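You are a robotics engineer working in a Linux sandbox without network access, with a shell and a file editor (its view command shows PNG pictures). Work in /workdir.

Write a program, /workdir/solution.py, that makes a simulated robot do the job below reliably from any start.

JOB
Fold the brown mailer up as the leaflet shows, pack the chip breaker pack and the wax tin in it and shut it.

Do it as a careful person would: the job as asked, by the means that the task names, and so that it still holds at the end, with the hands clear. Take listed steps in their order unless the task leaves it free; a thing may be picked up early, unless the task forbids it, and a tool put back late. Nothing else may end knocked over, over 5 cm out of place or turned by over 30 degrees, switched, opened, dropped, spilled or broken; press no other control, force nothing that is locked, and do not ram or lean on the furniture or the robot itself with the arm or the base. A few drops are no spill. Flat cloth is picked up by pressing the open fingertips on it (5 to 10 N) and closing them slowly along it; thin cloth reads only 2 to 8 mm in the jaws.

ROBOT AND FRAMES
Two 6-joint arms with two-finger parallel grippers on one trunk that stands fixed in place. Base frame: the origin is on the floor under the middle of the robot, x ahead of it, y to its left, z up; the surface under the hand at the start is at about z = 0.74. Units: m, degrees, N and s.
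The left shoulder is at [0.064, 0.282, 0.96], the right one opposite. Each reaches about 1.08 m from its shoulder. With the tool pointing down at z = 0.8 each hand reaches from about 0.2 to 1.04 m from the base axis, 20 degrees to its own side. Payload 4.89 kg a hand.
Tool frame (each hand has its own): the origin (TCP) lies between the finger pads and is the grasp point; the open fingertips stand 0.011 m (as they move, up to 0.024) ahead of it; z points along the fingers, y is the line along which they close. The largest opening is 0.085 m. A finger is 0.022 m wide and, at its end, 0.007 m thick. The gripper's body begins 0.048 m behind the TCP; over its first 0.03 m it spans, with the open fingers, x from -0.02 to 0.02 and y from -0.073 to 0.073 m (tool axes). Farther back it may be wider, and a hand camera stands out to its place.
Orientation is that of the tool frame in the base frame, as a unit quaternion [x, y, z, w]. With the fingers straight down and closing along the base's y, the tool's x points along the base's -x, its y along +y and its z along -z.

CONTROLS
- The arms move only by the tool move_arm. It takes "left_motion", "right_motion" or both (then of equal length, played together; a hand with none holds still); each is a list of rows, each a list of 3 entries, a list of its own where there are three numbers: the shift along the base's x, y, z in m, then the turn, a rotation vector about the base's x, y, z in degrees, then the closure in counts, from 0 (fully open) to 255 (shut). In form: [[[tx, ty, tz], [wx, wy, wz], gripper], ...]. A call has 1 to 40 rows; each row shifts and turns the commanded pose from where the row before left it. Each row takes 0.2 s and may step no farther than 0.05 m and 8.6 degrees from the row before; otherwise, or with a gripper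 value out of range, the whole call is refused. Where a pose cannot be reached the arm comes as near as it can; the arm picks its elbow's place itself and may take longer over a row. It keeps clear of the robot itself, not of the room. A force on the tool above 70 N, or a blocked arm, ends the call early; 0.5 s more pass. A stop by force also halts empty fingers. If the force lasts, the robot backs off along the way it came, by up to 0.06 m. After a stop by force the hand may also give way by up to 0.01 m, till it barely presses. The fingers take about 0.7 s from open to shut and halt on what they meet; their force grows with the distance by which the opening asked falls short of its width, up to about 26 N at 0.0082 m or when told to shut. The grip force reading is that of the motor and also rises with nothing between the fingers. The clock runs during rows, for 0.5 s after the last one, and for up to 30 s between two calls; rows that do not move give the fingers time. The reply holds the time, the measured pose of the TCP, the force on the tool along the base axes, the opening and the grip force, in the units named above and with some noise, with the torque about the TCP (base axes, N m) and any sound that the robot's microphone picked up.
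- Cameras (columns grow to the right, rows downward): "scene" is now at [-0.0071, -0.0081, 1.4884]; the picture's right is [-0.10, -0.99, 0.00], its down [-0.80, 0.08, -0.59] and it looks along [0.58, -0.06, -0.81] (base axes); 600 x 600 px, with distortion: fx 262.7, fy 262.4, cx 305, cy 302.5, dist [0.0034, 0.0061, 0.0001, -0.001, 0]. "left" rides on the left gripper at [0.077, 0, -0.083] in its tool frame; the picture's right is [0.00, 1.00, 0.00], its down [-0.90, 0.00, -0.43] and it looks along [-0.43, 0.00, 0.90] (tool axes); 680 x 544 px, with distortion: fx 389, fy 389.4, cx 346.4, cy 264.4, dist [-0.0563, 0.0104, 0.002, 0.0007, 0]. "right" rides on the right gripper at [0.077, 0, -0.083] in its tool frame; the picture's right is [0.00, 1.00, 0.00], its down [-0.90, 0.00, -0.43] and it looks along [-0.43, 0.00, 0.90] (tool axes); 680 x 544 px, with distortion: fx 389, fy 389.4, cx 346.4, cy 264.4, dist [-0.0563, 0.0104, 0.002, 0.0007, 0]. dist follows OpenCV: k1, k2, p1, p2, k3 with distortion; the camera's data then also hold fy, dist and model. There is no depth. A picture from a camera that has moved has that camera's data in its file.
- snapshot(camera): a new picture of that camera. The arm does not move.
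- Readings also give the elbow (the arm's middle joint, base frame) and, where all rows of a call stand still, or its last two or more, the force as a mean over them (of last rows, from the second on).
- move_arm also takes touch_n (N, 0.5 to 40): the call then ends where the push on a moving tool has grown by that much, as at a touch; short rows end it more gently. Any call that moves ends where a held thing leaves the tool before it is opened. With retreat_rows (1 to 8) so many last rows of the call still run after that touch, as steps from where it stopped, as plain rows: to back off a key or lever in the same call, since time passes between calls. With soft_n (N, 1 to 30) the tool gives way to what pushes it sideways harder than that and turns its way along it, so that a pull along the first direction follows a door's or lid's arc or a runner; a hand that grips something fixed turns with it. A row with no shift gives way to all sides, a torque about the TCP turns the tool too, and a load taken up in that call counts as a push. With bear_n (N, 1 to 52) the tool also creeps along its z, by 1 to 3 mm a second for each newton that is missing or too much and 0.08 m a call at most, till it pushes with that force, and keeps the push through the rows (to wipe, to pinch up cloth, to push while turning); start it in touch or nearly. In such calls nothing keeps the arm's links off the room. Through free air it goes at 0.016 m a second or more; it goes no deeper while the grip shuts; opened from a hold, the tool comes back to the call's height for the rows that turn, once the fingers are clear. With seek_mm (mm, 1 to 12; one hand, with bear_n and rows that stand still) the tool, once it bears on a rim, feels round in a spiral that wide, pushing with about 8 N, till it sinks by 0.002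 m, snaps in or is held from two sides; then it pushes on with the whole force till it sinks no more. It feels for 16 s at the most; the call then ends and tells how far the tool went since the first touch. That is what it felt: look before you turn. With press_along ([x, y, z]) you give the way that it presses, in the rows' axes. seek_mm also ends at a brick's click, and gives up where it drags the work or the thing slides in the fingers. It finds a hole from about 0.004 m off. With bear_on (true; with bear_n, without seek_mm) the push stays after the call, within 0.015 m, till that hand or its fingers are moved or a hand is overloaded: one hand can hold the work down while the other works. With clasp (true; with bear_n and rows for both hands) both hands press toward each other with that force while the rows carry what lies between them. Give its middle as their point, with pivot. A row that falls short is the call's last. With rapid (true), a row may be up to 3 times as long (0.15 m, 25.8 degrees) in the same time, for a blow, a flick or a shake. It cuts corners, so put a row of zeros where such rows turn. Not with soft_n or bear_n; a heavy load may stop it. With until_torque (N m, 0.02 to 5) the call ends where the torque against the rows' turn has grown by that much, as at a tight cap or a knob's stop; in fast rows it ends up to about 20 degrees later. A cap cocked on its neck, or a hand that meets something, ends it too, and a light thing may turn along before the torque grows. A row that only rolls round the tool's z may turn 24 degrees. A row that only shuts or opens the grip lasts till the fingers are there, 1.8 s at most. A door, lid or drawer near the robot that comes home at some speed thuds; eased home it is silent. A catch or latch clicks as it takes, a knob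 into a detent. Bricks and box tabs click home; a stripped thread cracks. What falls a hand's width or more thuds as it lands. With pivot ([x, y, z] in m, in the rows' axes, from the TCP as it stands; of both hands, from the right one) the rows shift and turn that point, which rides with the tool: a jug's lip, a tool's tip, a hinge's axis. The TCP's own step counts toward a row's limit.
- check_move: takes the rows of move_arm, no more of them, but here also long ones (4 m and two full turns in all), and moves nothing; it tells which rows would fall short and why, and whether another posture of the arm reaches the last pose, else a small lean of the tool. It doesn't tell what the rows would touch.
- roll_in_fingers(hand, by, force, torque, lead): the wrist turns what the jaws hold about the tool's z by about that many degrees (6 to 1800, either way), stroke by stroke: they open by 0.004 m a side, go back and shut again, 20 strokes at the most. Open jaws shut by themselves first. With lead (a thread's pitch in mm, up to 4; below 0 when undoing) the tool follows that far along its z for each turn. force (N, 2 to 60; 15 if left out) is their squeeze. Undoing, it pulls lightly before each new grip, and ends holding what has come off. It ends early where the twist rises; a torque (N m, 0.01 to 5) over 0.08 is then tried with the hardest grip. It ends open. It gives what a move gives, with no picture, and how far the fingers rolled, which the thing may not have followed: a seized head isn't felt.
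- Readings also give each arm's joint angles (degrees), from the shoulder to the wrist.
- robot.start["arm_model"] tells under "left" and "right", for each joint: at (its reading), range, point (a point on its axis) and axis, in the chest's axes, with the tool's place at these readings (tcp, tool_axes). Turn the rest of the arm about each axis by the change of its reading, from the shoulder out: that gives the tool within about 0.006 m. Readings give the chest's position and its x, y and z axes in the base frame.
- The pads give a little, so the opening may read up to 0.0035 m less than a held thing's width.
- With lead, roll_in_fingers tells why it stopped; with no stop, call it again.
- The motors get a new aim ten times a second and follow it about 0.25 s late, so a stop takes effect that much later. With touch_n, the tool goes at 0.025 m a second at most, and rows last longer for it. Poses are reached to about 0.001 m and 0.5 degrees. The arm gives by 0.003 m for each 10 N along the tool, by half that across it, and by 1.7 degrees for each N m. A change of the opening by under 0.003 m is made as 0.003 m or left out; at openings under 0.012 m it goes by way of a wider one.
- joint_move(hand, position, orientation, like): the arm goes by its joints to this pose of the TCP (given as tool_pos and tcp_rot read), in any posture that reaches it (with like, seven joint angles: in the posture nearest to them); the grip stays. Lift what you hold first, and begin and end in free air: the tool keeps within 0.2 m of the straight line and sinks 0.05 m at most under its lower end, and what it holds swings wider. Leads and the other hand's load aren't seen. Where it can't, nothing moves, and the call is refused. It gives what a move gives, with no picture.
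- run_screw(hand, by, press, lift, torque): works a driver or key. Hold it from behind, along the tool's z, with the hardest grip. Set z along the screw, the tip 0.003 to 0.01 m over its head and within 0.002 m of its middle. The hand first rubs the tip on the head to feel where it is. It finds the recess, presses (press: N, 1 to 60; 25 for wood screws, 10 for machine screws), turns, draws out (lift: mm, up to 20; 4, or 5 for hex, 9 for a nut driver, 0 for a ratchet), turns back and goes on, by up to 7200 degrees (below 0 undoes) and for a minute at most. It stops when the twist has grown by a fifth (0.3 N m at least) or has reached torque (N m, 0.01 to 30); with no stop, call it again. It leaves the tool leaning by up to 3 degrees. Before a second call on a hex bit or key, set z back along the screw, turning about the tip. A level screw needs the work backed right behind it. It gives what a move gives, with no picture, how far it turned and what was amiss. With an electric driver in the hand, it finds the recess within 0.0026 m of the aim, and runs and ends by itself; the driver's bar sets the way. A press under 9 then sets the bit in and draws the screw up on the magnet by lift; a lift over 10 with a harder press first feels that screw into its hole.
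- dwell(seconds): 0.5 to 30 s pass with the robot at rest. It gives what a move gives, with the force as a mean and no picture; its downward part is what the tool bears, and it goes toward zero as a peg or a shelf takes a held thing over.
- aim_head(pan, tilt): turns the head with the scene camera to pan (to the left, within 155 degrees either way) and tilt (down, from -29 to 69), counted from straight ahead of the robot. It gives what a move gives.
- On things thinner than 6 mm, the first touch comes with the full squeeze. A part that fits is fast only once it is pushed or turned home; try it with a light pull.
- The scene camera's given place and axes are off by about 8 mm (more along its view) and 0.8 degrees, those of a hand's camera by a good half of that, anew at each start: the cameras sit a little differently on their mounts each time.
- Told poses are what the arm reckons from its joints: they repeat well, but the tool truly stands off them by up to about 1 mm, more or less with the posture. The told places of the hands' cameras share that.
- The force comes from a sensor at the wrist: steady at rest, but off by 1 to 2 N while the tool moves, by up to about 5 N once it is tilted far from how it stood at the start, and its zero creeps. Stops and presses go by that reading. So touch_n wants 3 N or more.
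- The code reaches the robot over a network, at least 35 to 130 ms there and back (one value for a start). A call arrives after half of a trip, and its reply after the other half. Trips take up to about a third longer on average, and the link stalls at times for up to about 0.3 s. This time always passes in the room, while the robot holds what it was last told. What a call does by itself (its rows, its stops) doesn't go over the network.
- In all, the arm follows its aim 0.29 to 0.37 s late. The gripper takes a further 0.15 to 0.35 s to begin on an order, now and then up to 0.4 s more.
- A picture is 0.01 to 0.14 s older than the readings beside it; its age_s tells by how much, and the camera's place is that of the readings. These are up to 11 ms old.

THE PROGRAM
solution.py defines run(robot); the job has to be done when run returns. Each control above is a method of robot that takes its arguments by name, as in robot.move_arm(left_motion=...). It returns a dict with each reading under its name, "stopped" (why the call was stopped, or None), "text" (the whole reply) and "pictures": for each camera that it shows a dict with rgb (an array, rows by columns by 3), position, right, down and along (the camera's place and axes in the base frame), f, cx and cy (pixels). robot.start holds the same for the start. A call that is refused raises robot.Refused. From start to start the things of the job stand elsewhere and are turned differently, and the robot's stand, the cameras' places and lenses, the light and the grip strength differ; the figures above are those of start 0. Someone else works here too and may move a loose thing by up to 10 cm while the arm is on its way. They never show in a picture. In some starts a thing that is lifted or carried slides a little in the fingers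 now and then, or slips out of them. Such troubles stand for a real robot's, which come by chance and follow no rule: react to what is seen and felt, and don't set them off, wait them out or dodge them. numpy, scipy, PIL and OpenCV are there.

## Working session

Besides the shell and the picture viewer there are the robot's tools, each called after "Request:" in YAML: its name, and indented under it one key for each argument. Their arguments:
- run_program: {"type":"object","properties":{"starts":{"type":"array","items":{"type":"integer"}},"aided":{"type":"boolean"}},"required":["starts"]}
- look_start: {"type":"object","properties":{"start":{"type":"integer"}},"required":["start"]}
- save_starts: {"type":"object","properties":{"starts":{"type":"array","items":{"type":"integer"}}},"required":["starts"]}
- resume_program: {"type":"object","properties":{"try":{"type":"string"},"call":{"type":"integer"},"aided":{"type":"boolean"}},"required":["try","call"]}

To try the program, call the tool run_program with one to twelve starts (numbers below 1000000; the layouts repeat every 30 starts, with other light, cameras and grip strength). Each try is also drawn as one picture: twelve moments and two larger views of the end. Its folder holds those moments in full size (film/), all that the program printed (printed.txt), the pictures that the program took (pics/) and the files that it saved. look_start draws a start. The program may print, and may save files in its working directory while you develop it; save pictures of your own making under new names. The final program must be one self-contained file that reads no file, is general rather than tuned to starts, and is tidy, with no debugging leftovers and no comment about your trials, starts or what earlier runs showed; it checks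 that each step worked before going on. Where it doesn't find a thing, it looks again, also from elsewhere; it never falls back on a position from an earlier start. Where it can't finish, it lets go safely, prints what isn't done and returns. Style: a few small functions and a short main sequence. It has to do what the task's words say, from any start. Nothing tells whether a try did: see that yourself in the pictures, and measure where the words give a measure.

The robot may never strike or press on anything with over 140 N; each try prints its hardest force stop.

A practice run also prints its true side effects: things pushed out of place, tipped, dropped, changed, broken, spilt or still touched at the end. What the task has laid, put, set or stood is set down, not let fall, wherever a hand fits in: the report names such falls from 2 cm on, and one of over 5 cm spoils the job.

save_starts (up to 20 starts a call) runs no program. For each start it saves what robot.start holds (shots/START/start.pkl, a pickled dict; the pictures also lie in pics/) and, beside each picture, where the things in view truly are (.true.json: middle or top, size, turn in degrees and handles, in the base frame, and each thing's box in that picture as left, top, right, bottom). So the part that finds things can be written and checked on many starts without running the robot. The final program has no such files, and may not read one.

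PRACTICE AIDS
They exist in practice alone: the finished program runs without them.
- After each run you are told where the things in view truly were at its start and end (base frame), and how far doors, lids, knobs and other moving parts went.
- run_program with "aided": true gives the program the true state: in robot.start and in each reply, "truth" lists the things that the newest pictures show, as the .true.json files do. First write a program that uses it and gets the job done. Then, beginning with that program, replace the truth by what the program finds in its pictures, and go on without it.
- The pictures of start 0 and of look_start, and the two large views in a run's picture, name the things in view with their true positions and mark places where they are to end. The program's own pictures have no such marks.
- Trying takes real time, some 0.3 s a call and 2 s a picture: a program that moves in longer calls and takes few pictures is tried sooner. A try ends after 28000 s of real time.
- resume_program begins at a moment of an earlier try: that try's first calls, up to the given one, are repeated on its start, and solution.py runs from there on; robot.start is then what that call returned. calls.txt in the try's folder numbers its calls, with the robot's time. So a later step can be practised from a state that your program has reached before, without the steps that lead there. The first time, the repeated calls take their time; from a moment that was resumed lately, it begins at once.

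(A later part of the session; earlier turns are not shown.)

```bash
cd /workdir && cat dev/lib1.py dev/h2.py dev/p2.py
```

```text
import numpy as np, pickle
from scipy.spatial.transform import Rotation as Rot
A=np.array
DOWN=Rot.from_quat([0,1,0,0])
def rz(a): return Rot.from_euler('z',a,degrees=True)
def ry(a): return Rot.from_euler('y',a,degrees=True)
def rx(a): return Rot.from_euler('x',a,degrees=True)
np.set_printoptions(precision=1,suppress=True,linewidth=200)
class Bot:
    def __init__(s,robot):
        s.r=robot; s.last=robot.start; s.n=0; s.calls=0
        s.grip={h:(255 if robot.start[h+'_opening']<0.004 else int(np.clip(255*(1-robot.start[h+'_opening']/0.085),0,255))) for h in ('left','right')}
        s.cmd={h:s.pose(h) for h in ('left','right')}
        s.o=np.zeros(3); s.B=rz(0)
    def frame(s,x,y,yaw): s.o=A([x,y,0.74]); s.B=rz(yaw)
    def pose(s,h): return np.array(s.last[h+'_tool_pos']),Rot.from_quat(s.last[h+'_tcp_rot'])
    def sync(s,h): s.cmd[h]=s.pose(h)
    def P(s,pt,R,off=(0,0,24),g=None):
        "tool point off (mm) at box point pt (mm), R in box frame"
        Rw=s.B*R
        return (s.o+s.B.apply(A(pt)/1000)-Rw.apply(A(off)/1000),Rw,g)
    def where(s,h,off=(0,0,24)):
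        p,R=s.pose(h); return s.B.inv().apply(p+R.apply(A(off)/1000)-s.o)*1000
    def go(s,step=0.04,tag='',off=(0,0,24),quiet=False,**kw):
        tg={h:kw.pop(h) for h in ('left','right') if h in kw}
        tg={h:(w if isinstance(w,list) else [w]) for h,w in tg.items()}
        rows={h:[] for h in tg}; start=dict(s.cmd)
        for i in range(max(len(w) for w in tg.values())):
            n=1
            for h,w in tg.items():
                p,R,g=w[min(i,len(w)-1)]; p0,R0=s.cmd[h]
                n=max(n,int(np.ceil(np.linalg.norm(p-p0)/step)),int(np.ceil(np.degrees((R*R0.inv()).magnitude())/8)))
            for h,w in tg.items():
                p,R,g=w[min(i,len(w)-1)]; p0,R0=s.cmd[h]
                if g is not None: s.grip[h]=int(g)
                rows[h]+=[[((p-p0)/n).tolist(),((R*R0.inv()).as_rotvec(degrees=True)/n).tolist(),s.grip[h]]]*n
                s.cmd[h]=(p,R)
        N=len(next(iter(rows.values())))
        for k in range(0,N,40):
            s.last=s.r.move_arm(**{h+'_motion':r[k:k+40] for h,r in rows.items()},**kw); s.calls+=1
            while s.last['stopped'] and 'held thing left' in s.last['stopped'] and not kw:
                import re
                i=k+int(re.search(r'row (\d+)',s.last['stopped']).group(1)); print('   (held thing left, row',i,')')
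                for h in rows:
                    p=start[h][0]+sum((A(r[0]) for r in rows[h][:i]),np.zeros(3)); R=start[h][1]
                    for r in rows[h][:i]: R=Rot.from_rotvec(r[1],degrees=True)*R
                    p0,R0=s.pose(h); start[h]=(p0,R0)
                    rows[h]=[[(p-p0).tolist(),((R*R0.inv()).as_rotvec(degrees=True)*.99).tolist(),rows[h][i-1][2]]]+rows[h][i:]
                k=0; s.last=s.r.move_arm(**{h+'_motion':r[:40] for h,r in rows.items()}); s.calls+=1
            if s.last['stopped']: break
        out=f"#{s.calls} {tag}"
        for h in tg:
            e=(s.pose(h)[0]-s.cmd[h][0])*1000
            out+=f" {h[0]} at {s.where(h,off)} err {s.B.inv().apply(e)} F {s.B.inv().apply(s.last[h+'_wrist_force'])} op {s.last[h+'_opening']*1000:.1f}"
            if 'bear_n' in kw: s.sync(h)
            elif s.last['stopped']:
                import re
                m=re.search(r'row (\d+)',s.last['stopped']); i=k+int(m.group(1))-1
                p=start[h][0]+sum((A(r[0]) for r in rows[h][:i]),np.zeros(3)); R=start[h][1]
                for r in rows[h][:i]: R=Rot.from_rotvec(r[1],degrees=True)*R
                d=A(rows[h][i][0]); t=(s.pose(h)[0]-p)@d/max(d@d,1e-12)
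                s.cmd[h]=(p+t*d,Rot.from_rotvec(A(rows[h][i][1])*np.clip(t,0,1),degrees=True)*R); out+=f' t={t:.2f}'
        extra=[l for l in s.last['text'].split('\n') if not l.startswith(('stopped','time','left_','right_','chest','head','left joints','right joints','truth'))]
        if not quiet or extra: print(out,(s.last['stopped'] or '')[:60],extra or '')
        return s.last
    def snap(s,cam,show=True):
        r=s.r.snapshot(camera=cam); s.calls+=1
        if show: s.angles(r)
        return r
    def angles(s,r=None):
        r=r or s.last
        T=r.get('truth') or []
        if isinstance(T,dict): T=T['things']
        sh=lambda n:''.join(w[0].upper() if w in('left','right') else w[:3] for w in n.split()[2:])
        print('   ',' '.join(f"{sh(t['name'])}={t['now']:.0f}" for t in sorted(T,key=lambda t:t['name']) if 'now' in t and abs(t['now'])>0.4),
          [(s.B.inv().apply(A(t['centre'])-s.o)*1000,t['yaw'],t['tilt']) for t in T if t['name']=='brown mailer'])
import sys,functools
def logged(f):
    def g(robot):
        out=sys.stdout; sys.stdout=open('log.txt','w')
        try: f(robot)
        finally: sys.stdout.close(); sys.stdout=out
    return g
def give(R,F):
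    F=A(F,float); a=R.apply([0,0,1]); return 0.15*(F+a*(a@F))
def both(b,off=(0,0,24)):
    print('      L',b.where('left'),b.B.inv().apply(b.last['left_wrist_force']))
import numpy as np
from scipy.spatial.transform import Rotation as Rot
A=np.array
sin=lambda a:np.sin(np.radians(a)); cos=lambda a:np.cos(np.radians(a))
def tipz(w): return 24-57.2+np.sqrt(57.5**2-(w/2-5.7)**2)
def tool(az=-90,lu=0,lv=0,s=1):
    if s<0: az,lu=180-az,-lu
    return Rot.from_rotvec([-lv,lu,0],degrees=True)*Rot.from_euler('z',az-180,degrees=True)*Rot.from_quat([0,1,0,0])
def tip(pt,R,w=0): return (A(pt,float)-R.apply([0,0,tipz(w)]),R,w)
def against(c,n,R):
    x,y,z=np.abs(R.inv().apply(n))
    return tip(A(c)+A(n)*(11*x+max(6.5*y,12.5*y-6*z)),R)

HN={1:'right',-1:'left'}
def W(b,pose):
    p,R,w=pose; return (b.o+b.B.apply(p/1000),b.B*R,int(round(np.clip(255*(1-w/85),0,255))))
def mv(b,s,poses,other=None,**kw):
    L=lambda P:[W(b,p) for p in (P if isinstance(P,list) else [P])]
    d={HN[s]:L(poses)}
    if other is not None: d[HN[-s]]=L(other)
    kw.setdefault('quiet','tag' not in kw)
    b.go(**d,**kw)
    for h in d:
        e=np.linalg.norm(b.pose(h)[0]-b.cmd[h][0])*1000
        if e>4 and np.linalg.norm(b.last[h+'_wrist_force'])<6: print('  SHORT',h,e,b.calls)
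    if 'tag' in kw: b.angles()
def cur(b,s):
    p,R=b.cmd[HN[s]]; return (b.B.inv().apply(p-b.o)*1000,b.B.inv()*R,85*(1-b.grip[HN[s]]/255))
def sh(pose,d,w=None): return (pose[0]+A(d),pose[1],pose[2] if w is None else w)
def F(b,s): return b.B.inv().apply(b.last[HN[s]+'_wrist_force'])
def dwell(b,t): b.last=b.r.dwell(seconds=t); b.calls+=1
def locate(b):
    T={t['name']:t for t in b.last['truth']}; m=T['brown mailer']
    loc={'front wall':(0,-54),'back wall':(0,54),'left outer wall':(-98.3,0),'right outer wall':(98.3,0)}
    P=[((0,0),m['centre'][:2])]+[(v,T['brown mailer '+k]['pivot'][:2]) for k,v in loc.items() if 'brown mailer '+k in T]
    a=A([p[0] for p in P])/1000; c=A([p[1] for p in P]); a0=a-a.mean(0); c0=c-c.mean(0)
    y0=np.radians(m['yaw']); w=0.005
    yaw=np.arctan2((a0[:,0]*c0[:,1]-a0[:,1]*c0[:,0]).sum()+w*np.sin(y0),(a0*c0).sum()+w*np.cos(y0))
    R=rz(np.degrees(yaw)); o=c.mean(0)-R.apply([*a.mean(0),0])[:2]
    b.frame(*o,np.degrees(yaw)); print('frame',o*1000,round(np.degrees(yaw),1))
def press(b,s,pose,n=8):
    mv(b,s,sh(pose,(0,0,8))); mv(b,s,sh(pose,(0,0,-n)),step=0.004,tag='hold')
def up(b,s,dz):
    p=cur(b,s); mv(b,s,[sh(p,(0,0,12)),sh(p,(0,0,dz))])
def park(s): return tip((200*s,-40,230),tool(-90,15,0,s))
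def seat(b,s,pose,n,want):
    "push along -n till the edge bears with want N; gives the shift"
    n=A(n,float); mv(b,s,[sh(pose,n*7+(0,0,12)),sh(pose,n*6)],step=0.01); d=6; f0=0
    d=-1.5
    for i in range(6):
        mv(b,s,sh(pose,n*d),step=0.003); f=F(b,s)@n
        print('   seat',round(d,1),F(b,s))
        if f>want-1: break
        d-=np.clip((want-f)/3,0.5,2.5)
    return n*d
from_steps=1
HN={1:'right',-1:'left'}
UP=A([0,0,1.])
def W(b,pose):
    p,R,w=pose; return (b.o+b.B.apply(p/1000),b.B*R,int(round(np.clip(255*(1-w/85),0,255))))
def mv(b,s,poses,other=None,**kw):
    L=lambda P:[W(b,p) for p in (P if isinstance(P,list) else [P])]
    d={HN[s]:L(poses)}
    if other is not None: d[HN[-s]]=L(other)
    kw.setdefault('quiet','tag' not in kw)
    b.go(**d,**kw)
    for h in d:
        e=np.linalg.norm(b.pose(h)[0]-b.cmd[h][0])*1000
        if e>4 and np.linalg.norm(b.last[h+'_wrist_force'])<6: print('  SHORT',h,e,b.calls)
    if 'tag' in kw: b.angles()
def cur(b,s):
    p,R=b.cmd[HN[s]]; return (b.B.inv().apply(p-b.o)*1000,b.B.inv()*R,85*(1-b.grip[HN[s]]/255))
def meas(b,s):
    p,R=b.pose(HN[s]); return (b.B.inv().apply(p-b.o)*1000,b.B.inv()*R,b.last[HN[s]+'_opening']*1000)
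def sh(pose,d,w=None): return (pose[0]+A(d),pose[1],pose[2] if w is None else w)
Z0={1:np.zeros(3),-1:np.zeros(3)}
def F(b,s): return b.B.inv().apply(A(b.last[HN[s]+'_wrist_force'])-Z0[s])
def zero(b,s): Z0[s]=A(b.last[HN[s]+'_wrist_force']); b.sync(HN[s])
def dwell(b,t): b.last=b.r.dwell(seconds=t); b.calls+=1
def locate(b):
    T={t['name']:t for t in b.last['truth']}; m=T['brown mailer']
    loc={'front wall':(0,-54),'back wall':(0,54),'left outer wall':(-98.3,0),'right outer wall':(98.3,0)}
    P=[((0,0),m['centre'][:2])]+[(v,T['brown mailer '+k]['pivot'][:2]) for k,v in loc.items() if 'brown mailer '+k in T]
    a=A([p[0] for p in P])/1000; c=A([p[1] for p in P]); a0=a-a.mean(0); c0=c-c.mean(0)
    y0=np.radians(m['yaw']); w=0.005
    yaw=np.arctan2((a0[:,0]*c0[:,1]-a0[:,1]*c0[:,0]).sum()+w*np.sin(y0),(a0*c0).sum()+w*np.cos(y0))
    R=rz(np.degrees(yaw)); o=c.mean(0)-R.apply([*a.mean(0),0])[:2]
    b.frame(*o,np.degrees(yaw)); print('frame',o*1000,round(np.degrees(yaw),1),len(P))
def lean_on(b,s,n,want,first,k=3,tol=1,tag=''):
    "go along -n until the force along n is want"
    n=A(n,float); d=first; tot=0
    for i in range(8):
        mv(b,s,sh(cur(b,s),-n*d),step=0.004); f=F(b,s)@n; tot+=d
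        if f>want-tol: break
        d=np.clip((want-f)/k,0.5,max(2.5,want/6))
    print('   lean',tag,i+1,round(tot,1),F(b,s),b.where(HN[s]))
    return f
def press(b,s,pose,n=30):
    mv(b,s,sh(pose,(0,0,8))); zero(b,s); lean_on(b,s,UP,n,8+n/3.3,tol=4,tag='hold')
def up(b,s,dz):
    p=cur(b,s); mv(b,s,[sh(p,(0,0,14)),sh(p,(0,0,dz))])
def park(s): return tip((200*s,-40,230),tool(-90,15,0,s))
UP=A([0,0,1.])
def rot(axis,a): return Rot.from_rotvec(A(axis,float)*a,degrees=True)
def ear_pose(s,f,a,wall,r,R):
    upv=A([0,f*cos(wall),sin(wall)]); inw=A([0,-f*sin(wall),cos(wall)]); U=A([s,0,0])
    d=U*cos(a)+inw*sin(a); n=U*sin(a)-inw*cos(a)
    return against(A([95*s,54*f,1.5])+26*upv+r*d+1.5*n,n,R)
def fe(s,a): return ear_pose(s,-1,a,75,38,tool(-90,15,-5,s))
def be(s,a): return ear_pose(s,1,a,75,np.interp(a,[0,40,80],[43,45,38]),tool(-90,np.interp(a,[30,100],[52,15]),np.interp(a,[0,60],[0,-12]),s))
def side_point(s,outer,roll,r):
    d=lambda a:A([s*cos(a),0,sin(a)])
    n=d(outer+roll-90)
    return A([98.3*s,0,1.5])+59.1*d(outer)+6.7*d(outer+np.interp(roll,[0,55,112,180],[0,10,12,78]))+r*d(outer+roll)+1.5*n,n
def side_push(s,roll): 
    c,n=side_point(s,90,roll,44); return against(c,n,tool(0,np.interp(roll,[15,60],[0,15]),0,s))
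def straddle(s,c,w,lean):
    "inner fingertip's inner edge at c"
    R=tool(-90,lean,0,s); return tip(A(c)+w/2*A([s*cos(lean),0,-sin(lean)]),R,w)
def scoop(s,u,z,w,lean):
    "outer fingertip's inner edge at (u,z)"
    R=tool(-90,lean,0,s); return tip(A((u*s,0,z))-w/2*A([s*cos(lean),0,-sin(lean)]),R,w)
def roll_pose(s,roll):
    c,n=side_point(s,90,roll,np.interp(roll,[90,140,180],[38,35,24])); z=np.interp(roll,[60,112,150,180],[50,42,38,37])
    du,dz=100.3-c[0]*s,c[2]-z
    return scoop(s,100.3,z,np.hypot(du,dz),np.degrees(np.arctan2(dz,du)))
def hold_base(s): return against((14*s,-8,3),UP,tool(0,22,0,s))
def front_face(a):
    n=A([0,-sin(a),-cos(a)])
    return against(A([32,-54-48*cos(a),1.5+48*sin(a)])+1.5*n,n,tool(-90,np.interp(a,[90,137],[0,15])))
def top(a):
    l=np.interp(a,[47,90],[0,11]); r=np.interp(a,[70,100],[157,142])
    c=A([20,54+59*cos(a)+r*cos(a+l),1.5+59*sin(a)+r*sin(a+l)-np.interp(a,[70,100],[14,0])]); t=max(90,a+14); n=A((0,sin(t),-cos(t)))
    return against(c+1.5*n,n,tool(-90,10))
def roll_pose(s,roll):
    top=np.interp(roll,[60,145,180],[34,98,80]); c=flap_point(s,90,top,roll-top,45); z=min(c[2],np.interp(roll,[60,112],[50,42]))
    du,dz=100.3-c[0]*s,c[2]-z
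    return scoop(s,100.3,z,np.hypot(du,dz),np.degrees(np.arctan2(dz,du)))
def hold_tin(s): return tip((0,-5,36),tool(0,25,-16,s))
def hold_top(s): return tip((97*s,-5,63),tool(-90,35,0,s))
def wing_pose(s,a):
    d=A([s*cos(a),-sin(a),0]); n=A([s*sin(a),cos(a),0])
    R=tool(-90,np.interp(a,[0,90,160],[30,22,10]),np.interp(a,[0,90,160],[12,-12,-25]),s)
    return against(A([87*s,54-np.interp(a,[0,20,150],[0,7,-7]),105])+40*d+1.5*n,n,R)
def tuck_point(lid,tuck,r):
    d=lambda a:A([0,-cos(a),sin(a)])
    return A([0,54,60.5])+104.6*d(lid)+r*d(lid-tuck)+1.5*d(lid-tuck+90)
def tuck_edge(t): return tip(tuck_point(88,t,52.4)-UP*np.interp(t,[0,40,85],[2.5,3,1]),tool(-90))
def tuck_face(lid,t):
    R=tool(-90,0,-np.interp(t-lid,[45,83],[0,15])); return tip(tuck_point(lid,t,41)+R.apply([11,0,0]),R)
def tuck_edge(t): return tip(tuck_point(np.interp(t,[0,30],[93,89]),t,52.4)+(0,3,0)-UP*np.interp(t,[0,40,85],[3,3,1]),tool(-90))
def tuck_face(lid,t):
    R=tool(-90,0,-np.interp(t-lid,[45,83],[0,15])); return tip(tuck_point(lid,t,38)+R.apply([11,0,0]),R)
```

```bash
cd /workdir && cat dev/s2.py dev/r.py dev/mk.sh dev/lg.sh
```

```text
class Stop(Exception): pass
def ang(b,name):
    for t in b.last['truth']:
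        if t['name']=='brown mailer '+name: return t['now']
def need(b,name,lo):
    a=ang(b,name)
    if a is not None and a<lo: raise Stop(f'{name} {a}')
def seat(b,s,pt,n,R,N):
    n=A(n,float); e=tip(A((*pt,0))+11*n,R)
    mv(b,s,[sh(e,8*n+25*UP),sh(e,8*n+4*UP)]); zero(b,s)
    lean_on(b,s,UP,4,5.5,tag='table')
    mv(b,s,sh(cur(b,s),UP*(F(b,s)[2]/3.3+0.3)))
    lean_on(b,s,n,N,8+N/4,k=2.5,tol=0.7,tag='seat')
    return cur(b,s),meas(b,s)[0]-e[0]
def pry(b,s,pt,n,m,R,rad,N,over,sp,top):
    m=A(m,float); p,d=seat(b,s,pt,n,R,N)
    def at(a):
        r=rad-over-sp*min(a/24,1); return sh(p,m*(r*cos(a)-rad+over)+UP*r*sin(a))
    mv(b,s,[at(a) for a in np.linspace(0,top,16)[1:]],tag='pry')
    f=F(b,s)@(m*cos(top)+UP*sin(top)); print('   radial',round(f,1))
    if f<1.5: raise Stop('pry')
    dwell(b,3)
    mv(b,s,[sh(at(top*.8),m*3),sh(at(top*.55),m*12),sh(p,m*12+UP*top*rad/250),sh(p,m*12+3*UP)],step=0.008,tag='back')
    return d
def front_wall(b):
    locate(b)
    H=against((15,25,3),UP,tool(-90,-30,15)); R=tool(-90)
    mv(b,-1,sh(H,(0,0,60)),tip((32,-131,60),R)); press(b,-1,H)
    d=pry(b,1,(32,-112.5),(0,-1,0),(0,-1,0),R,58.5,13,4,0,42)
    edge=lambda a:tip((32,-54-11+d[1]-58.5*cos(a)-1.5*sin(a)+1,max(2,58.5*sin(a)-10)),R)
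    mv(b,1,[edge(a) for a in range(10,91,4)],tag='lift'); need(b,'front wall',80)
    mv(b,1,[sh(front_face(a),(0,d[1]/2,0)) for a in range(97,139,4)],tag='over'); dwell(b,8)
    mv(b,1,[front_face(a) for a in (120,100)]+[tip((32,-95,50),R),tip((60,-95,110),R)],step=0.01,tag='off')
    up(b,-1,20)
def back_crease(b):
    locate(b)
    H=against((25,88,3),UP,tool(-90,-30,10)); R=tool(-90)
    mv(b,-1,sh(H,(0,0,60)),tip((32,-131,60),R)); press(b,-1,H)
    pry(b,1,(32,-112.5),(0,-1,0),(0,-1,0),R,166.5,9,2,0.5,40)
    up(b,-1,50)
def back_wall(b):
    locate(b)
    H=against((35,0,3),UP,tool(-90,-35,-10)); n=A([.34,.94,0]); R=tool(-110)
    def edge(a):
        Ra=rot((0,1,0),np.interp(a,[25,60],[0,30]))*rot((-.94,.34,0),np.interp(a,[30,70],[12,0]))*R
        return tip(A((102,54+152*cos(a),152*sin(a)+1))+Ra.apply([-11,0,min(20,152*sin(a)-4)]),Ra)
    mv(b,-1,sh(H,(0,0,20)),[tip((130,0,130),R),sh(edge(6),(10,15,110))]); press(b,-1,H); locate(b)
    mv(b,1,[sh(edge(6),(4,12,60)),sh(edge(6),(4,12,0))])
    mv(b,1,[edge(a) for a in range(6,46,3)],tag="lift")
    mv(b,1,[edge(a) for a in range(48,94,3)],tag="lift"); need(b,'back wall',60); dwell(b,3); p=cur(b,1)
    mv(b,1,[sh(p,(5,50,-10)),sh(p,(20,90,-5)),sh(p,(50,110,60))],step=0.01,tag='off')
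    up(b,-1,130)
def back_over(b):
    locate(b)
    H=against((-150,-15,3),UP,tool(-90,-42,0))
    mv(b,-1,[sh(H,(0,0,130)),sh(H,(0,0,20))],[sh(top(36),(60,0,60)),sh(top(36),(0,5,40))])
    press(b,-1,H,25)
    mv(b,1,[top(a) for a in range(36,92,3)],tag='90'); need(b,'back wall',70)
    mv(b,1,[top(a) for a in range(92,138,3)],tag='over'); dwell(b,8); b.angles()
    mv(b,1,[top(a) for a in range(130,65,-10)]+[sh(top(70),(0,0,50)),park(1)],tag='off'); need(b,'back wall',70)
    up(b,-1,130)
def hold(b,s):
    H=hold_base(s); mv(b,s,[sh(H,(40*s,0,120)),sh(H,(5*s,0,60))],sh(park(-s),(0,0,-70))); press(b,s,H)
def unhold(b,s):
    H=hold_base(s); mv(b,s,[sh(cur(b,s),(0,0,14)),sh(H,(5*s,0,60)),sh(H,(40*s,0,120))])
SN={1:'right',-1:'left'}
def ears(b,s):
    locate(b)
    mv(b,s,[sh(be(s,-15),(70*s,0,60)),sh(be(s,-15),(40*s,0,0)),be(s,-15)])
    mv(b,s,[be(s,a) for a in range(-8,161,8)],tag='be'); dwell(b,8)
    mv(b,s,[be(s,a) for a in range(150,70,-15)]+[sh(be(s,75),(15*s,-10,0)),sh(be(s,75),(15*s,-30,55))],tag='off'); need(b,SN[s]+' back ear',70)
    mv(b,s,[sh(fe(s,-15),(0,-18,55)),sh(fe(s,-15),(0,-12,0))])
    mv(b,s,[fe(s,a) for a in range(-8,161,8)],tag='fe'); dwell(b,8)
    mv(b,s,[fe(s,a) for a in range(150,70,-15)]+[sh(fe(s,75),(15*s,0,0)),sh(fe(s,75),(15*s,0,70))],tag='off'); need(b,SN[s]+' front ear',70)
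def side_edge(s,outer,top,inner,r=41):
    lean=np.interp(outer,[40,90],[28,15]); R=tool(0,lean,0,s)
    if outer+top+inner>90-lean: return tip(flap_point(s,outer,top,inner,r)+R.apply([11,0,0]),R)
    p=tip(flap_point(s,outer,top,inner,56.4)+R.apply([11,0,56.4-r]),R)
    return sh(p,UP*max(0,1+11*sin(lean)+24*cos(lean)-p[0][2]))
def side_up(b,s):
    locate(b); n=A([s,0,0]); R=tool(0,0,0,s)
    mv(b,s,tip((235*s,0,70),R))
    d=pry(b,s,(220.5*s,0),n,n,R,62,9,2,0.5,56)
    mv(b,s,[sh(side_edge(s,0,0,10),(10*s,0,4)),sh(side_edge(s,0,0,10),(3*s,0,0))])
    K=[(0,0,18),(0,0,24),(1,2,28),(3,4,31),(6,6,34),(10,7,36)]+[(o,8+o/30,35+o/7) for o in range(14,80,4)]
    for k in (K[:7],K[7:13],K[13:]): mv(b,s,[side_edge(s,*q) for q in k],tag='lift')
    need(b,SN[s]+' outer wall',60)
    mv(b,s,[side_edge(s,o,4,30) for o in (75,60,45)]+[sh(crown(s,32,0),(12*s,0,10)),crown(s,32,0)],step=0.012,tag='down')
    mv(b,s,[crown(s,o,o/20) for o in range(38,91,4)],tag='up')
    for ts in ((12,20),(30,40),(50,62)):
        mv(b,s,[crown(s,90,t) for t in ts],step=0.002,tag=f'crown{ts[-1]}')
    p=cur(b,s)
    for d in (4,8,12,15): mv(b,s,sh(p,(0,0,-d)),step=0.002,tag=f'flat{d}')
    dwell(b,6)
    mv(b,s,[sh(p,(0,0,0)),sh(p,(10*s,0,12)),sh(p,(50*s,0,40)),sh(p,(120*s,0,45))],step=0.015,tag='off')
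def guarded(f):
    def g(robot):
        b=Bot(robot)
        try: f(b)
        except Stop as e: print('STOP',e)
    return logged(g)
def ear_top(wall,r=36):
    h=41+(50-r)*14/25
    return 54+h*cos(wall)-r*sin(wall),1.5+h*sin(wall)+r*cos(wall)
def square_pose(s,wall):
    v,z=ear_top(wall)
    return tip((95*s,0,z),tool(0,4,0,s),2*(v-6.5))
def square(b,s):
    "press both ears down so that front and back walls stand upright"
    mv(b,s,[sh(square_pose(s,70),(0,0,60)),sh(square_pose(s,70),(0,0,12))]); zero(b,s)
    mv(b,s,[sh(square_pose(s,70),(0,0,4)),sh(square_pose(s,70),(0,0,-2))],step=0.004,tag='sq0')
    for ws in ((72,74,76,78),(80,82,84),(86,88,88)):
        mv(b,s,[sh(square_pose(s,a),(0,0,-4)) for a in ws],tag=f'sq{ws[-1]}')
def crown(s,outer,top):
    R=tool(0,np.interp(outer+top,[40,90,140],[28,15,0]),0,s); return tip(flap_point(s,outer,top,28,9)+R.apply([11,0,0]),R)
def flap_point(s,outer,top,inner,r):
    d=lambda a:A([s*cos(a),0,sin(a)]); e=outer+top+inner
    return A([98.3*s,0,1.5])+59.1*d(outer)+6.7*d(outer+top)+r*d(e)+1.5*d(e-90)
def pinch(s,u,z,lean,w): return tip((u*s,0,z),tool(-90,lean,0,s),w)
def side_lock(b,s):
    mv(b,s,[scoop(s,235,75,85,55),scoop(s,215,36,85,55)])
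    mv(b,s,[scoop(s,150,35,85,55)]+[scoop(s,100.3+48*cos(a),1.5+48*sin(a),85,55) for a in range(45,91,9)]+[scoop(s,100.3,50,w,55) for w in (76,68,60,60)],step=0.01,tag='scoop')
    mv(b,s,[roll_pose(s,r) for r in (60,70,80,90,100,110,120,130,140,150)]+[pinch(s,91,22,-10,33),pinch(s,92,22,-10,28)],step=0.004,tag='roll')
    mv(b,s,[pinch(s,u,22.5,l,0) for u,l in ((93,-10),(93,-10),(93,-10),(93,-10),(93.5,-8),(93.5,-7),(94,-5),(94,-4),(94.5,-2),(95,0))],tag='squeeze')
    p=cur(b,s); mv(b,s,[sh(p,(0,0,-14))],step=0.002,tag='down'); mv(b,s,sh(p,(0,0,-3)))
    mv(b,s,sh(p,(0,0,-3),36)); mv(b,s,[sh(p,(0,0,55),36)]+[pinch(s,95,75,0,0)]*2); zero(b,s)
    mv(b,s,[pinch(s,95,64,0,0),pinch(s,95,51,0,0)],step=0.004,tag='top'); up(b,s,70)
def thing(b,name):
    for t in b.last['truth']:
        if t['name']==name:
            return b.B.inv().apply(A(t['centre'])-b.o)*1000,t['yaw']-b.B.as_euler('zyx',degrees=True)[0]
def hold_top(s): return tip((95*s,-5,62),tool(-90,30,0,s))
def put_pack(b):
    b.last=b.snap('scene',False); c,yaw=thing(b,'chip breaker pack'); locate(b); c,yaw=thing(b,'chip breaker pack')
    yaw=(yaw+90)%180-90; R0=tool(0,0,0,-1); R=rz(yaw)*R0; print('pack',c,yaw)
    H=sh(hold_top(1),(0,0,3))
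    mv(b,-1,[tip((c[0],c[1],150),R,78),tip((c[0],c[1],40),R,78)],[sh(H,(10,0,60)),sh(H,(0,0,20))]); press(b,1,H,25)
    g=tip((c[0],c[1],8),R,55); mv(b,-1,sh(g,(0,0,0),78),step=0.015); mv(b,-1,sh(g,(0,0,0),0),tag='grip')
    at=lambda u,v,z:sh(tip((u,v,z),R0,55),(0,0,0),0)
    mv(b,-1,[sh(g,(0,0,40),0),sh(g,(min(0,-250-c[0]),0,70),0),at(-250,-35,85),at(0,-35,85),at(0,-20,80)],step=0.03,tag='over'); mv(b,-1,at(0,-2,75),step=0.01,tag='back')
    for z in (50,30,22,18,15,12): mv(b,-1,at(0,-2,z),step=0.01,tag=f'z{z}'); print(thing(b,'chip breaker pack'))
    mv(b,-1,sh(at(0,-2,15),(0,0,0),0)); mv(b,-1,sh(at(0,-2,15),(0,0,0),62),tag='open'); print(thing(b,'chip breaker pack'))
    mv(b,-1,[sh(at(0,-2,75),(0,0,0),62),sh(at(0,-35,100),(0,0,0),62),park(-1)],step=0.02,tag='out'); up(b,1,80)
def put_tin(b):
    b.last=b.snap('scene',False); locate(b); c,_=thing(b,'wax tin'); q,_=thing(b,'chip breaker pack'); print('tin',c,'pack',q)
    R=tool(-90); g=tip((c[0],c[1],5),R,54)
    mv(b,1,[sh(g,(0,0,140),80),sh(g,(0,0,30),80)]); mv(b,1,sh(g,(0,0,0),80),step=0.015); mv(b,1,sh(g,(0,0,0),0),tag='grip')
    at=lambda u,v,z,w=0:sh(tip((u,v,z),R,54),(0,0,0),w)
    mv(b,1,[sh(g,(0,0,40),0),at(max(230,c[0]),c[1],80),at(230,-25,85),at(0,-25,85),at(q[0],q[1]-2,60),at(q[0],q[1]-2,30)],step=0.03,tag='over')
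    mv(b,1,at(q[0],q[1]-2,20),touch_n=4,tag='down'); p=cur(b,1); mv(b,1,sh(p,(0,0,0),70),tag='open')
    mv(b,1,[sh(p,(0,-10,70),70),sh(p,(0,-30,120),70),park(1)])
def press2(b,s,pose,n=25):
    mv(b,s,sh(pose,(0,0,8))); zero(b,s); a=pose[1].apply([0,0,1]); g=0.15*(UP+a*a[2]); g/=g[2]
    d=8
    mv(b,s,[sh(pose,(0,0,0)),sh(pose,-g*n/4)],step=0.004)
    for i in range(4):
        f=F(b,s)[2]
        if f>n-3: break
        mv(b,s,sh(cur(b,s),-g*min(6,(n-f)/3.3)),step=0.004)
    print('   hold',F(b,s),b.where(HN[s]))
def wing(b,s):
    locate(b); H=hold_tin(-s)
    mv(b,-s,[sh(H,(-20*s,-50,130)),sh(H,(0,-8,50))],[sh(wing_pose(s,-20),(70*s,-40,80)),sh(wing_pose(s,-20),(60*s,10,10))]); press2(b,-s,H)
    mv(b,s,[sh(wing_pose(s,0),(10*s,22,0))]+[wing_pose(s,a) for a in range(0,46,9)],tag='w45')
    mv(b,s,[wing_pose(s,a) for a in range(54,100,9)],tag='w99')
    mv(b,s,[wing_pose(s,a) for a in range(106,163,7)],tag='w162'); dwell(b,8)
    mv(b,s,[wing_pose(s,a) for a in range(150,80,-15)]+[sh(wing_pose(s,85),(20*s,0,0)),sh(wing_pose(s,85),(60*s,-20,60))],tag='off')
    mv(b,-s,[sh(H,(0,0,10)),sh(H,(0,-15,50)),sh(H,(-20*s,-70,130))]); mv(b,1,park(1),park(-1)); b.angles(b.snap('scene',False))
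def shut(b):
    locate(b); H=hold_top(-1)
    mv(b,-1,[sh(H,(-30,0,60)),sh(H,(0,0,20))],[sh(tuck_edge(0),(120,-40,30)),sh(tuck_edge(0),(0,0,15))]); press2(b,-1,H,30)
    mv(b,1,sh(tuck_edge(0),(0,0,6))); zero(b,1); mv(b,1,tuck_edge(0),step=0.003,tag='edge')
    for ts in ((5,10,15,20,25,30),(35,40,45,50,55,60,66,72,78,84)): mv(b,1,[tuck_edge(t) for t in ts],tag=f'e{ts[-1]}')
    for ks in (((88,90),(82,92),(75,95)),((68,98),(60,100)),((52,103),(45,106)),((38,110),(32,113)),((29,113),(26,112)),((24,110),(21,108))):
        mv(b,1,[tuck_face(*k) for k in ks],step=0.005,tag=f'f{ks[-1]}')
    p=cur(b,1); mv(b,1,[sh(p,(0,-6,0)),sh(p,(0,-14,2))],step=0.003,tag='let go'); mv(b,1,sh(p,(0,-30,80)),tag='up'); b.snap('right')
@guarded
def run(b):
    b.calls=231; shut(b); b.snap('scene')
#!/bin/bash
cd /workdir; cat dev/lib1.py dev/h2.py "$@" > solution.py; python3 -m py_compile solution.py && echo ok
#!/bin/bash
cd /workdir; d=$(ls -d runs/* | tail -1); cat $d/log.txt | sed -E "s/ (${1:-zzz})=-?[0-9]+//g; s/array//; s/ err \[[^]]*\]//; s/ +/ /g"; date
```

```bash
cd /workdir && dev/lg.sh '[LR](bac|fro|inn|out|wal)[a-z]+|frowal'; ls runs/036_start1 runs/036_start1/pics runs/036_start1/film; cat dev/clear.py; cat dev/rect.py; cat dev/mont.py
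```

```text
frame [412.7 -20. ] -87.3 3
 hold [-4.6 -5.2 28.1] [-93.9 -4.7 62.1]
#237 edge r at [ 0.3 67.8 217.5] F [ 1.9 -0.8 8.2] op 0.0 
 bacwal=89 Llidwin=96 lid=-2 Rlidwin=97 tucfla=1 [(([0. , 0.3, 1. ]), -87.0, 0)]
#238 e30 r at [ 0.2 30.3 214.5] F [ 3. -2.3 15.1] op 0.0 
 bacwal=90 Llidwin=96 lid=10 Rlidwin=97 tucfla=5 [(([0. , 0.3, 1. ]), -87.0, 0)]
#239 e84 r at [ 0.6 3.7 171.3] F [ 1.2 -2.1 3.4] op 0.0 
 bacwal=89 Llidwin=96 lid=3 Rlidwin=97 tucfla=82 [(([0. , 0.3, 1. ]), -87.0, 0)]
#240 f(75, 95) r at [ 0.5 -19.4 151.5] F [ 0.8 -0.8 3.2] op 0.0 
 bacwal=91 Llidwin=96 lid=14 Rlidwin=97 tucfla=93 [(([0. , 0.3, 1. ]), -87.0, 0)]
#241 f(60, 100) r at [ 0.2 -39. 129.2] F [ 0.8 -0.9 3.4] op 0.0 
 bacwal=91 Llidwin=99 lid=22 Rlidwin=97 tucfla=103 [(([0. , 0.3, 1. ]), -87.0, 0)]
#242 f(45, 106) r at [ 0.2 -50.7 100.6] F [ 0.2 -0.9 -0.1] op 0.0 
 bacwal=91 Llidwin=96 lid=5 Rlidwin=97 tucfla=55 [(([0. , 0.3, 1. ]), -87.0, 0)]
#243 f(32, 113) r at [ 0.5 -53.1 75.8] F [ 0.5 -0.2 0.1] op 0.0 
 bacwal=91 Llidwin=96 lid=5 Rlidwin=97 tucfla=55 [(([0. , 0.3, 1. ]), -87.0, 0)]
#244 f(26, 112) r at [ 0.5 -54.6 65.2] F [ 0.4 -0.3 0.1] op 0.0 
 bacwal=91 Llidwin=96 lid=5 Rlidwin=97 tucfla=55 [(([0. , 0.3, 1. ]), -87.0, 0)]
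#245 f(21, 108) r at [ 0.4 -57.4 56.5] F [ 0.5 -0.4 -0.1] op 0.0 
 bacwal=91 Llidwin=96 lid=5 Rlidwin=97 [(([0. , 0.3, 1. ]), -87.0, 0)]
#246 let go r at [ 0.2 -71.2 58.8] F [ 0.2 -0.6 -0.5] op 0.0 
 bacwal=91 Llidwin=96 lid=5 tucfla=55 [(([0. , 0.3, 1. ]), -87.0, 0)]
#247 up r at [ 0.4 -87.5 137.2] F [ 0.6 -0.3 -1.2] op 0.0 
 bacwal=91 Llidwin=96 lid=5 Rlidwin=97 tucfla=55 [(([0. , 0.3, 1. ]), -87.0, 0)]
 bacwal=91 Llidwin=96 lid=5 Rlidwin=97 tucfla=55 [(([0. , 0.3, 1. ]), -87.0, 0)]
 bacwal=91 Llidwin=96 lid=5 Rlidwin=97 tucfla=55 [(([0. , 0.3, 1. ]), -87.0, 0)]
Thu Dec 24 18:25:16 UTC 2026
runs/036_start1:
calls.txt
film
film.png
log.txt
pics
printed.txt
solution.py

runs/036_start1/film:
00_506s.png
01_506s.png
02_536s.png
03_536s.png
04_567s.png
05_567s.png
06_567s.png
07_567s.png
08_594s.png
09_594s.png
10_594s.png
11_594s.png

runs/036_start1/pics:
285_scene.json
285_scene.png
302_right.json
302_right.png
303_scene.json
303_scene.png
"offline clearance: gripper point cloud vs panels, box frame, mm"
import numpy as np, cv2
from scipy.spatial import cKDTree
from scipy.spatial.transform import Rotation as Rot
A=np.array
def tipz(w): return 24-57.2+np.sqrt(57.5**2-(w/2-5.7)**2)
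def box(x,y,z,d=3):
    g=np.stack(np.meshgrid(*[np.linspace(a,b,max(2,int(abs(b-a)/d)+1)) for a,b in (x,y,z)],indexing='ij'),-1)
    m=np.zeros(g.shape[:3],bool); m[[0,-1]]=m[:,[0,-1]]=m[:,:,[0,-1]]=True
    return g[m]
def link(a,b,r,hx):
    a,b=A(a,float),A(b,float); P=[]
    for t in np.linspace(0,1,int(np.linalg.norm(b-a)/3)+2):
        for an in np.arange(0,6.28,0.52):
            for x in np.linspace(-hx,hx,9): P.append((x,*(a+t*(b-a)+r*A([np.cos(an),np.sin(an)]))))
    return A(P)
def cyl(r,z0,z1): return A([(q*np.cos(a),q*np.sin(a),z) for z in np.arange(z0,z1,-4) for a in np.arange(0,6.28,0.1) for q in ([r] if z!=z0 else np.arange(10,r+1,4))])
_c={}
def gripper(w):
    w=round(w/2)*2
    if w in _c: return _c[w]
    t=tipz(w); h=w/2; G={}
    drv=(np.interp(w,[0,60,85],[56,64,66]),np.interp(w,[0,60,85],[-63,-79,-87]))
    for s,n in ((1,'+'),(-1,'-')):
        m=A([1,s,1])
        G['pad'+n]=box((-11,11),(h,h+6.5),(t-37.5,t),2)*m
        G['back'+n]=box((-11,11),(h+6.5,h+12.5),(t-42,t-6),2)*m
        G['knuckle'+n]=np.vstack([link((h+8,t-44),(h+23,t-51),6.5,15),link((h+23,t-51),drv,6.5,15)])*m
        G['link'+n]=link((13.2,-77.5),(h+7.5,t-44),6,19.5)*m
    G['palm']=np.vstack([box((-15,15),(-25,25),(-75,-48)),box((-15,15),(-41,41),(-100,-70))])
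    G['body']=cyl(38,-100,-200); G['wrist']=cyl(48,-200,-300)
    G['cam']=np.vstack([box((65,100),(-18,18),(-115,-83)),box((38,70),(-8,8),(-125,-105))]); G['box2']=box((-55,-30),(-18,18),(-122,-85))
    _c[w]=G; return G
def mir(p): return [(-u,v) for u,v in p]
def sym(p): return p+mir(p)[::-1]
ear=[(95,56),(142,56),(145,59),(145,95),(120,109),(95,110.5)]
PAN={'base':(None,None,None,sym([(98.3,-54),(98.3,54)])),
 'front':('base',(0,-54),(-1,0),sym([(95,-54),(95,-112.5)])),'back':('base',(0,54),(1,0),sym([(95,54),(95,113)])),
 'lid':('back',(0,113),(1,0),sym([(87,113),(87,217.6)])),'tuck':('lid',(0,217.6),(1,0),sym([(82,217.6),(82,255),(77,265),(67,270)]))}
for s,n in ((1,'R'),(-1,'L')):
    f=(lambda p:p) if s>0 else mir
    PAN['fe'+n]=('front',(95*s,0),(0,-s),f([(u,-v) for u,v in ear])); PAN['be'+n]=('back',(95*s,0),(0,-s),f(ear))
    PAN['wing'+n]=('lid',(87*s,0),(0,-s),f([(87,115),(100,118),(112,126),(125,141),(136.5,158),(136.5,193),(87,211)]))
    PAN['out'+n]=('base',(98.3*s,0),(0,-s),f([(98.3,-54),(157.4,-55),(157.4,55),(98.3,54)]))
    PAN['top'+n]=('out'+n,(157.4*s,0),(0,-s),f([(157.4,-51),(164.1,-51),(164.1,51),(157.4,51)]))
    PAN['in'+n]=('top'+n,(164.1*s,0),(0,-s),f([(164.1,-51),(220.5,-48),(220.5,48),(164.1,51)]))
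PTS={}
for n,(_,_,_,poly) in PAN.items():
    p=A(poly,np.float32); q=[(u,v) for u in np.arange(p[:,0].min(),p[:,0].max(),2.5) for v in np.arange(p[:,1].min(),p[:,1].max(),2.5) if cv2.pointPolygonTest(p,(float(u),float(v)),False)>=0]
    for a,b in zip(p,np.roll(p,-1,0)): q+=[tuple(a+(b-a)*t) for t in np.linspace(0,1,int(np.linalg.norm(b-a)/2)+2)]
    PTS[n]=np.c_[A(q),np.full(len(q),1.5)]
def place(n,P,st):
    while PAN[n][0]:
        par,o,ax,_=PAN[n]; o=A([*o,1.5])
        P=Rot.from_rotvec(A([*ax,0.])*st.get(n,0),degrees=True).apply(P-o)+o; n=par
    return P
def cloud(pose):
    p,R,w=pose; return {k:R.apply(v)+p for k,v in gripper(w).items()}
def check(pose,st,other=None,lim=6,tag=''):
    G=cloud(pose); out={}
    T={n:cKDTree(place(n,PTS[n],st)) for n in PAN}
    if other is not None:
        T['HAND']=cKDTree(np.vstack(list(cloud(other).values())))
    for k,P in G.items():
        for n,t in T.items():
            L=lim if n!='HAND' else 25
            d=t.query(P,distance_upper_bound=L+1.5)[0].min()-(1.5 if n!='HAND' else 0)
            if d<L: out[f'{k}/{n}']=d
        if P[:,2].min()<20 and k[:3] not in('pad','bac'): out[k+'/table']=P[:,2].min()
    print(tag,' '.join(f'{k}:{d:.0f}' for k,d in out.items()))
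def draw(frames,fn,sc=1.3):
    rows=[]
    for poses,st in frames:
        ims=[]
        for (i,j,x0,y0) in ((0,2,260,290),(1,2,240,290),(0,1,260,170)):
            im=np.full((int(300*sc),int(520*sc),3),255,np.uint8)
            def put(P,c):
                x=((P[:,i]+x0)*sc).astype(int); y=((y0-P[:,j])*sc).astype(int); m=(x>=0)&(y>=0)&(x<im.shape[1])&(y<im.shape[0]); im[y[m],x[m]]=c
            for ps,c in zip(poses,((200,60,0),(0,140,0))): put(np.vstack(list(cloud(ps).values())),c)
            for n in PAN: put(place(n,PTS[n],st),(0,80,220))
            ims.append(im)
        rows.append(np.hstack(ims))
    cv2.imwrite(fn,np.vstack(rows))
import numpy as np, cv2, json, pickle
from PIL import Image
def project(cam,P):
    P=np.asarray(P,float); d=P-np.array(cam['position'])
    z=d@np.array(cam['along']); x=d@np.array(cam['right'])/z; y=d@np.array(cam['down'])/z
    k1,k2,p1,p2,k3=cam['dist']; r2=x*x+y*y; k=1+k1*r2+k2*r2*r2+k3*r2**3
    u=x*k+2*p1*x*y+p2*(r2+2*x*x); v=y*k+p1*(r2+2*y*y)+2*p2*x*y
    return np.stack([u*cam['f']+cam['cx'],v*cam['fy']+cam['cy']],-1)
def load(png):
    c=json.load(open(png[:-4]+'.json')); c['rgb']=np.array(Image.open(png).convert('RGB')); return c
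def rect(cam,o,yaw,z,ur,vr,res):
    # u: box right (cols), v: box back (rows up)
    a=np.radians(yaw); U=np.array([np.cos(a),np.sin(a),0]); V=np.array([-np.sin(a),np.cos(a),0])
    us=np.arange(ur[0],ur[1],res); vs=np.arange(vr[1],vr[0],-res)
    P=np.array([o[0],o[1],z])+us[None,:,None]*U+vs[:,None,None]*V
    m=project(cam,P).astype(np.float32)
    return cv2.remap(cam['rgb'],m[...,0],m[...,1],cv2.INTER_CUBIC)
def grid(im,ur,vr,res,step=0.02):
    im=im.copy()
    for u in np.arange(np.ceil(ur[0]/step)*step,ur[1],step):
        x=int(round((u-ur[0])/res)); cv2.putText(im,str(int(round(u*1000))),(x-10,12),0,0.35,(255,255,0),1)
        for v in np.arange(np.ceil(vr[0]/step)*step,vr[1],step):
            y=int(round((vr[1]-v)/res)); cv2.circle(im,(x,y),1,(0,255,255),-1); cv2.putText(im,str(int(round(v*1000))),(0,y+4),0,0.35,(255,255,0),1)
    return im
import sys
from PIL import Image, ImageDraw
# mont.py out cols scale rot files...
out,cols,sc,rot=sys.argv[1],int(sys.argv[2]),float(sys.argv[3]),int(sys.argv[4]); fs=sys.argv[5:]
ims=[Image.open(f).convert('RGB') for f in fs]
ims=[i.rotate(rot) if rot and 'scene' not in f else i for i,f in zip(ims,fs)]
ims=[i.resize((int(i.width*sc),int(i.height*sc)),Image.LANCZOS) for i in ims]
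w=max(i.width for i in ims);h=max(i.height for i in ims)
M=Image.new('RGB',(w*cols,h*((len(ims)+cols-1)//cols)))
for k,(i,f) in enumerate(zip(ims,fs)):
    ImageDraw.Draw(i).text((3,3),f.split('/')[-1],fill='red'); M.paste(i,((k%cols)*w,(k//cols)*h))
M.save(out)
```

View /workdir/start0/pics/000_scene.png

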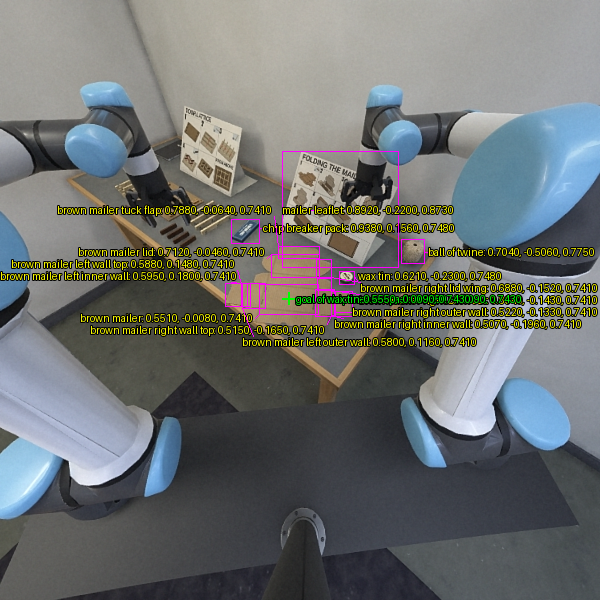

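```bash
cd /workdir && python3 -c "
from PIL import Image
a=Image.open('runs/036_start1/pics/303_scene.png'); b=Image.open('runs/036_start1/pics/302_right.png'); c=Image.open('runs/036_start1/pics/285_scene.png')
M=Image.new('RGB',(1500,600)); M.paste(a.crop((200,200,400,400)).resize((500,500),Image.LANCZOS),(0,0)); M.paste(c.crop((200,200,400,400)).resize((500,500),Image.LANCZOS),(500,0)); M.paste(b.resize((500,400)),(1000,0)); M.save('v/a.png')"
```

```text
(no output)
```

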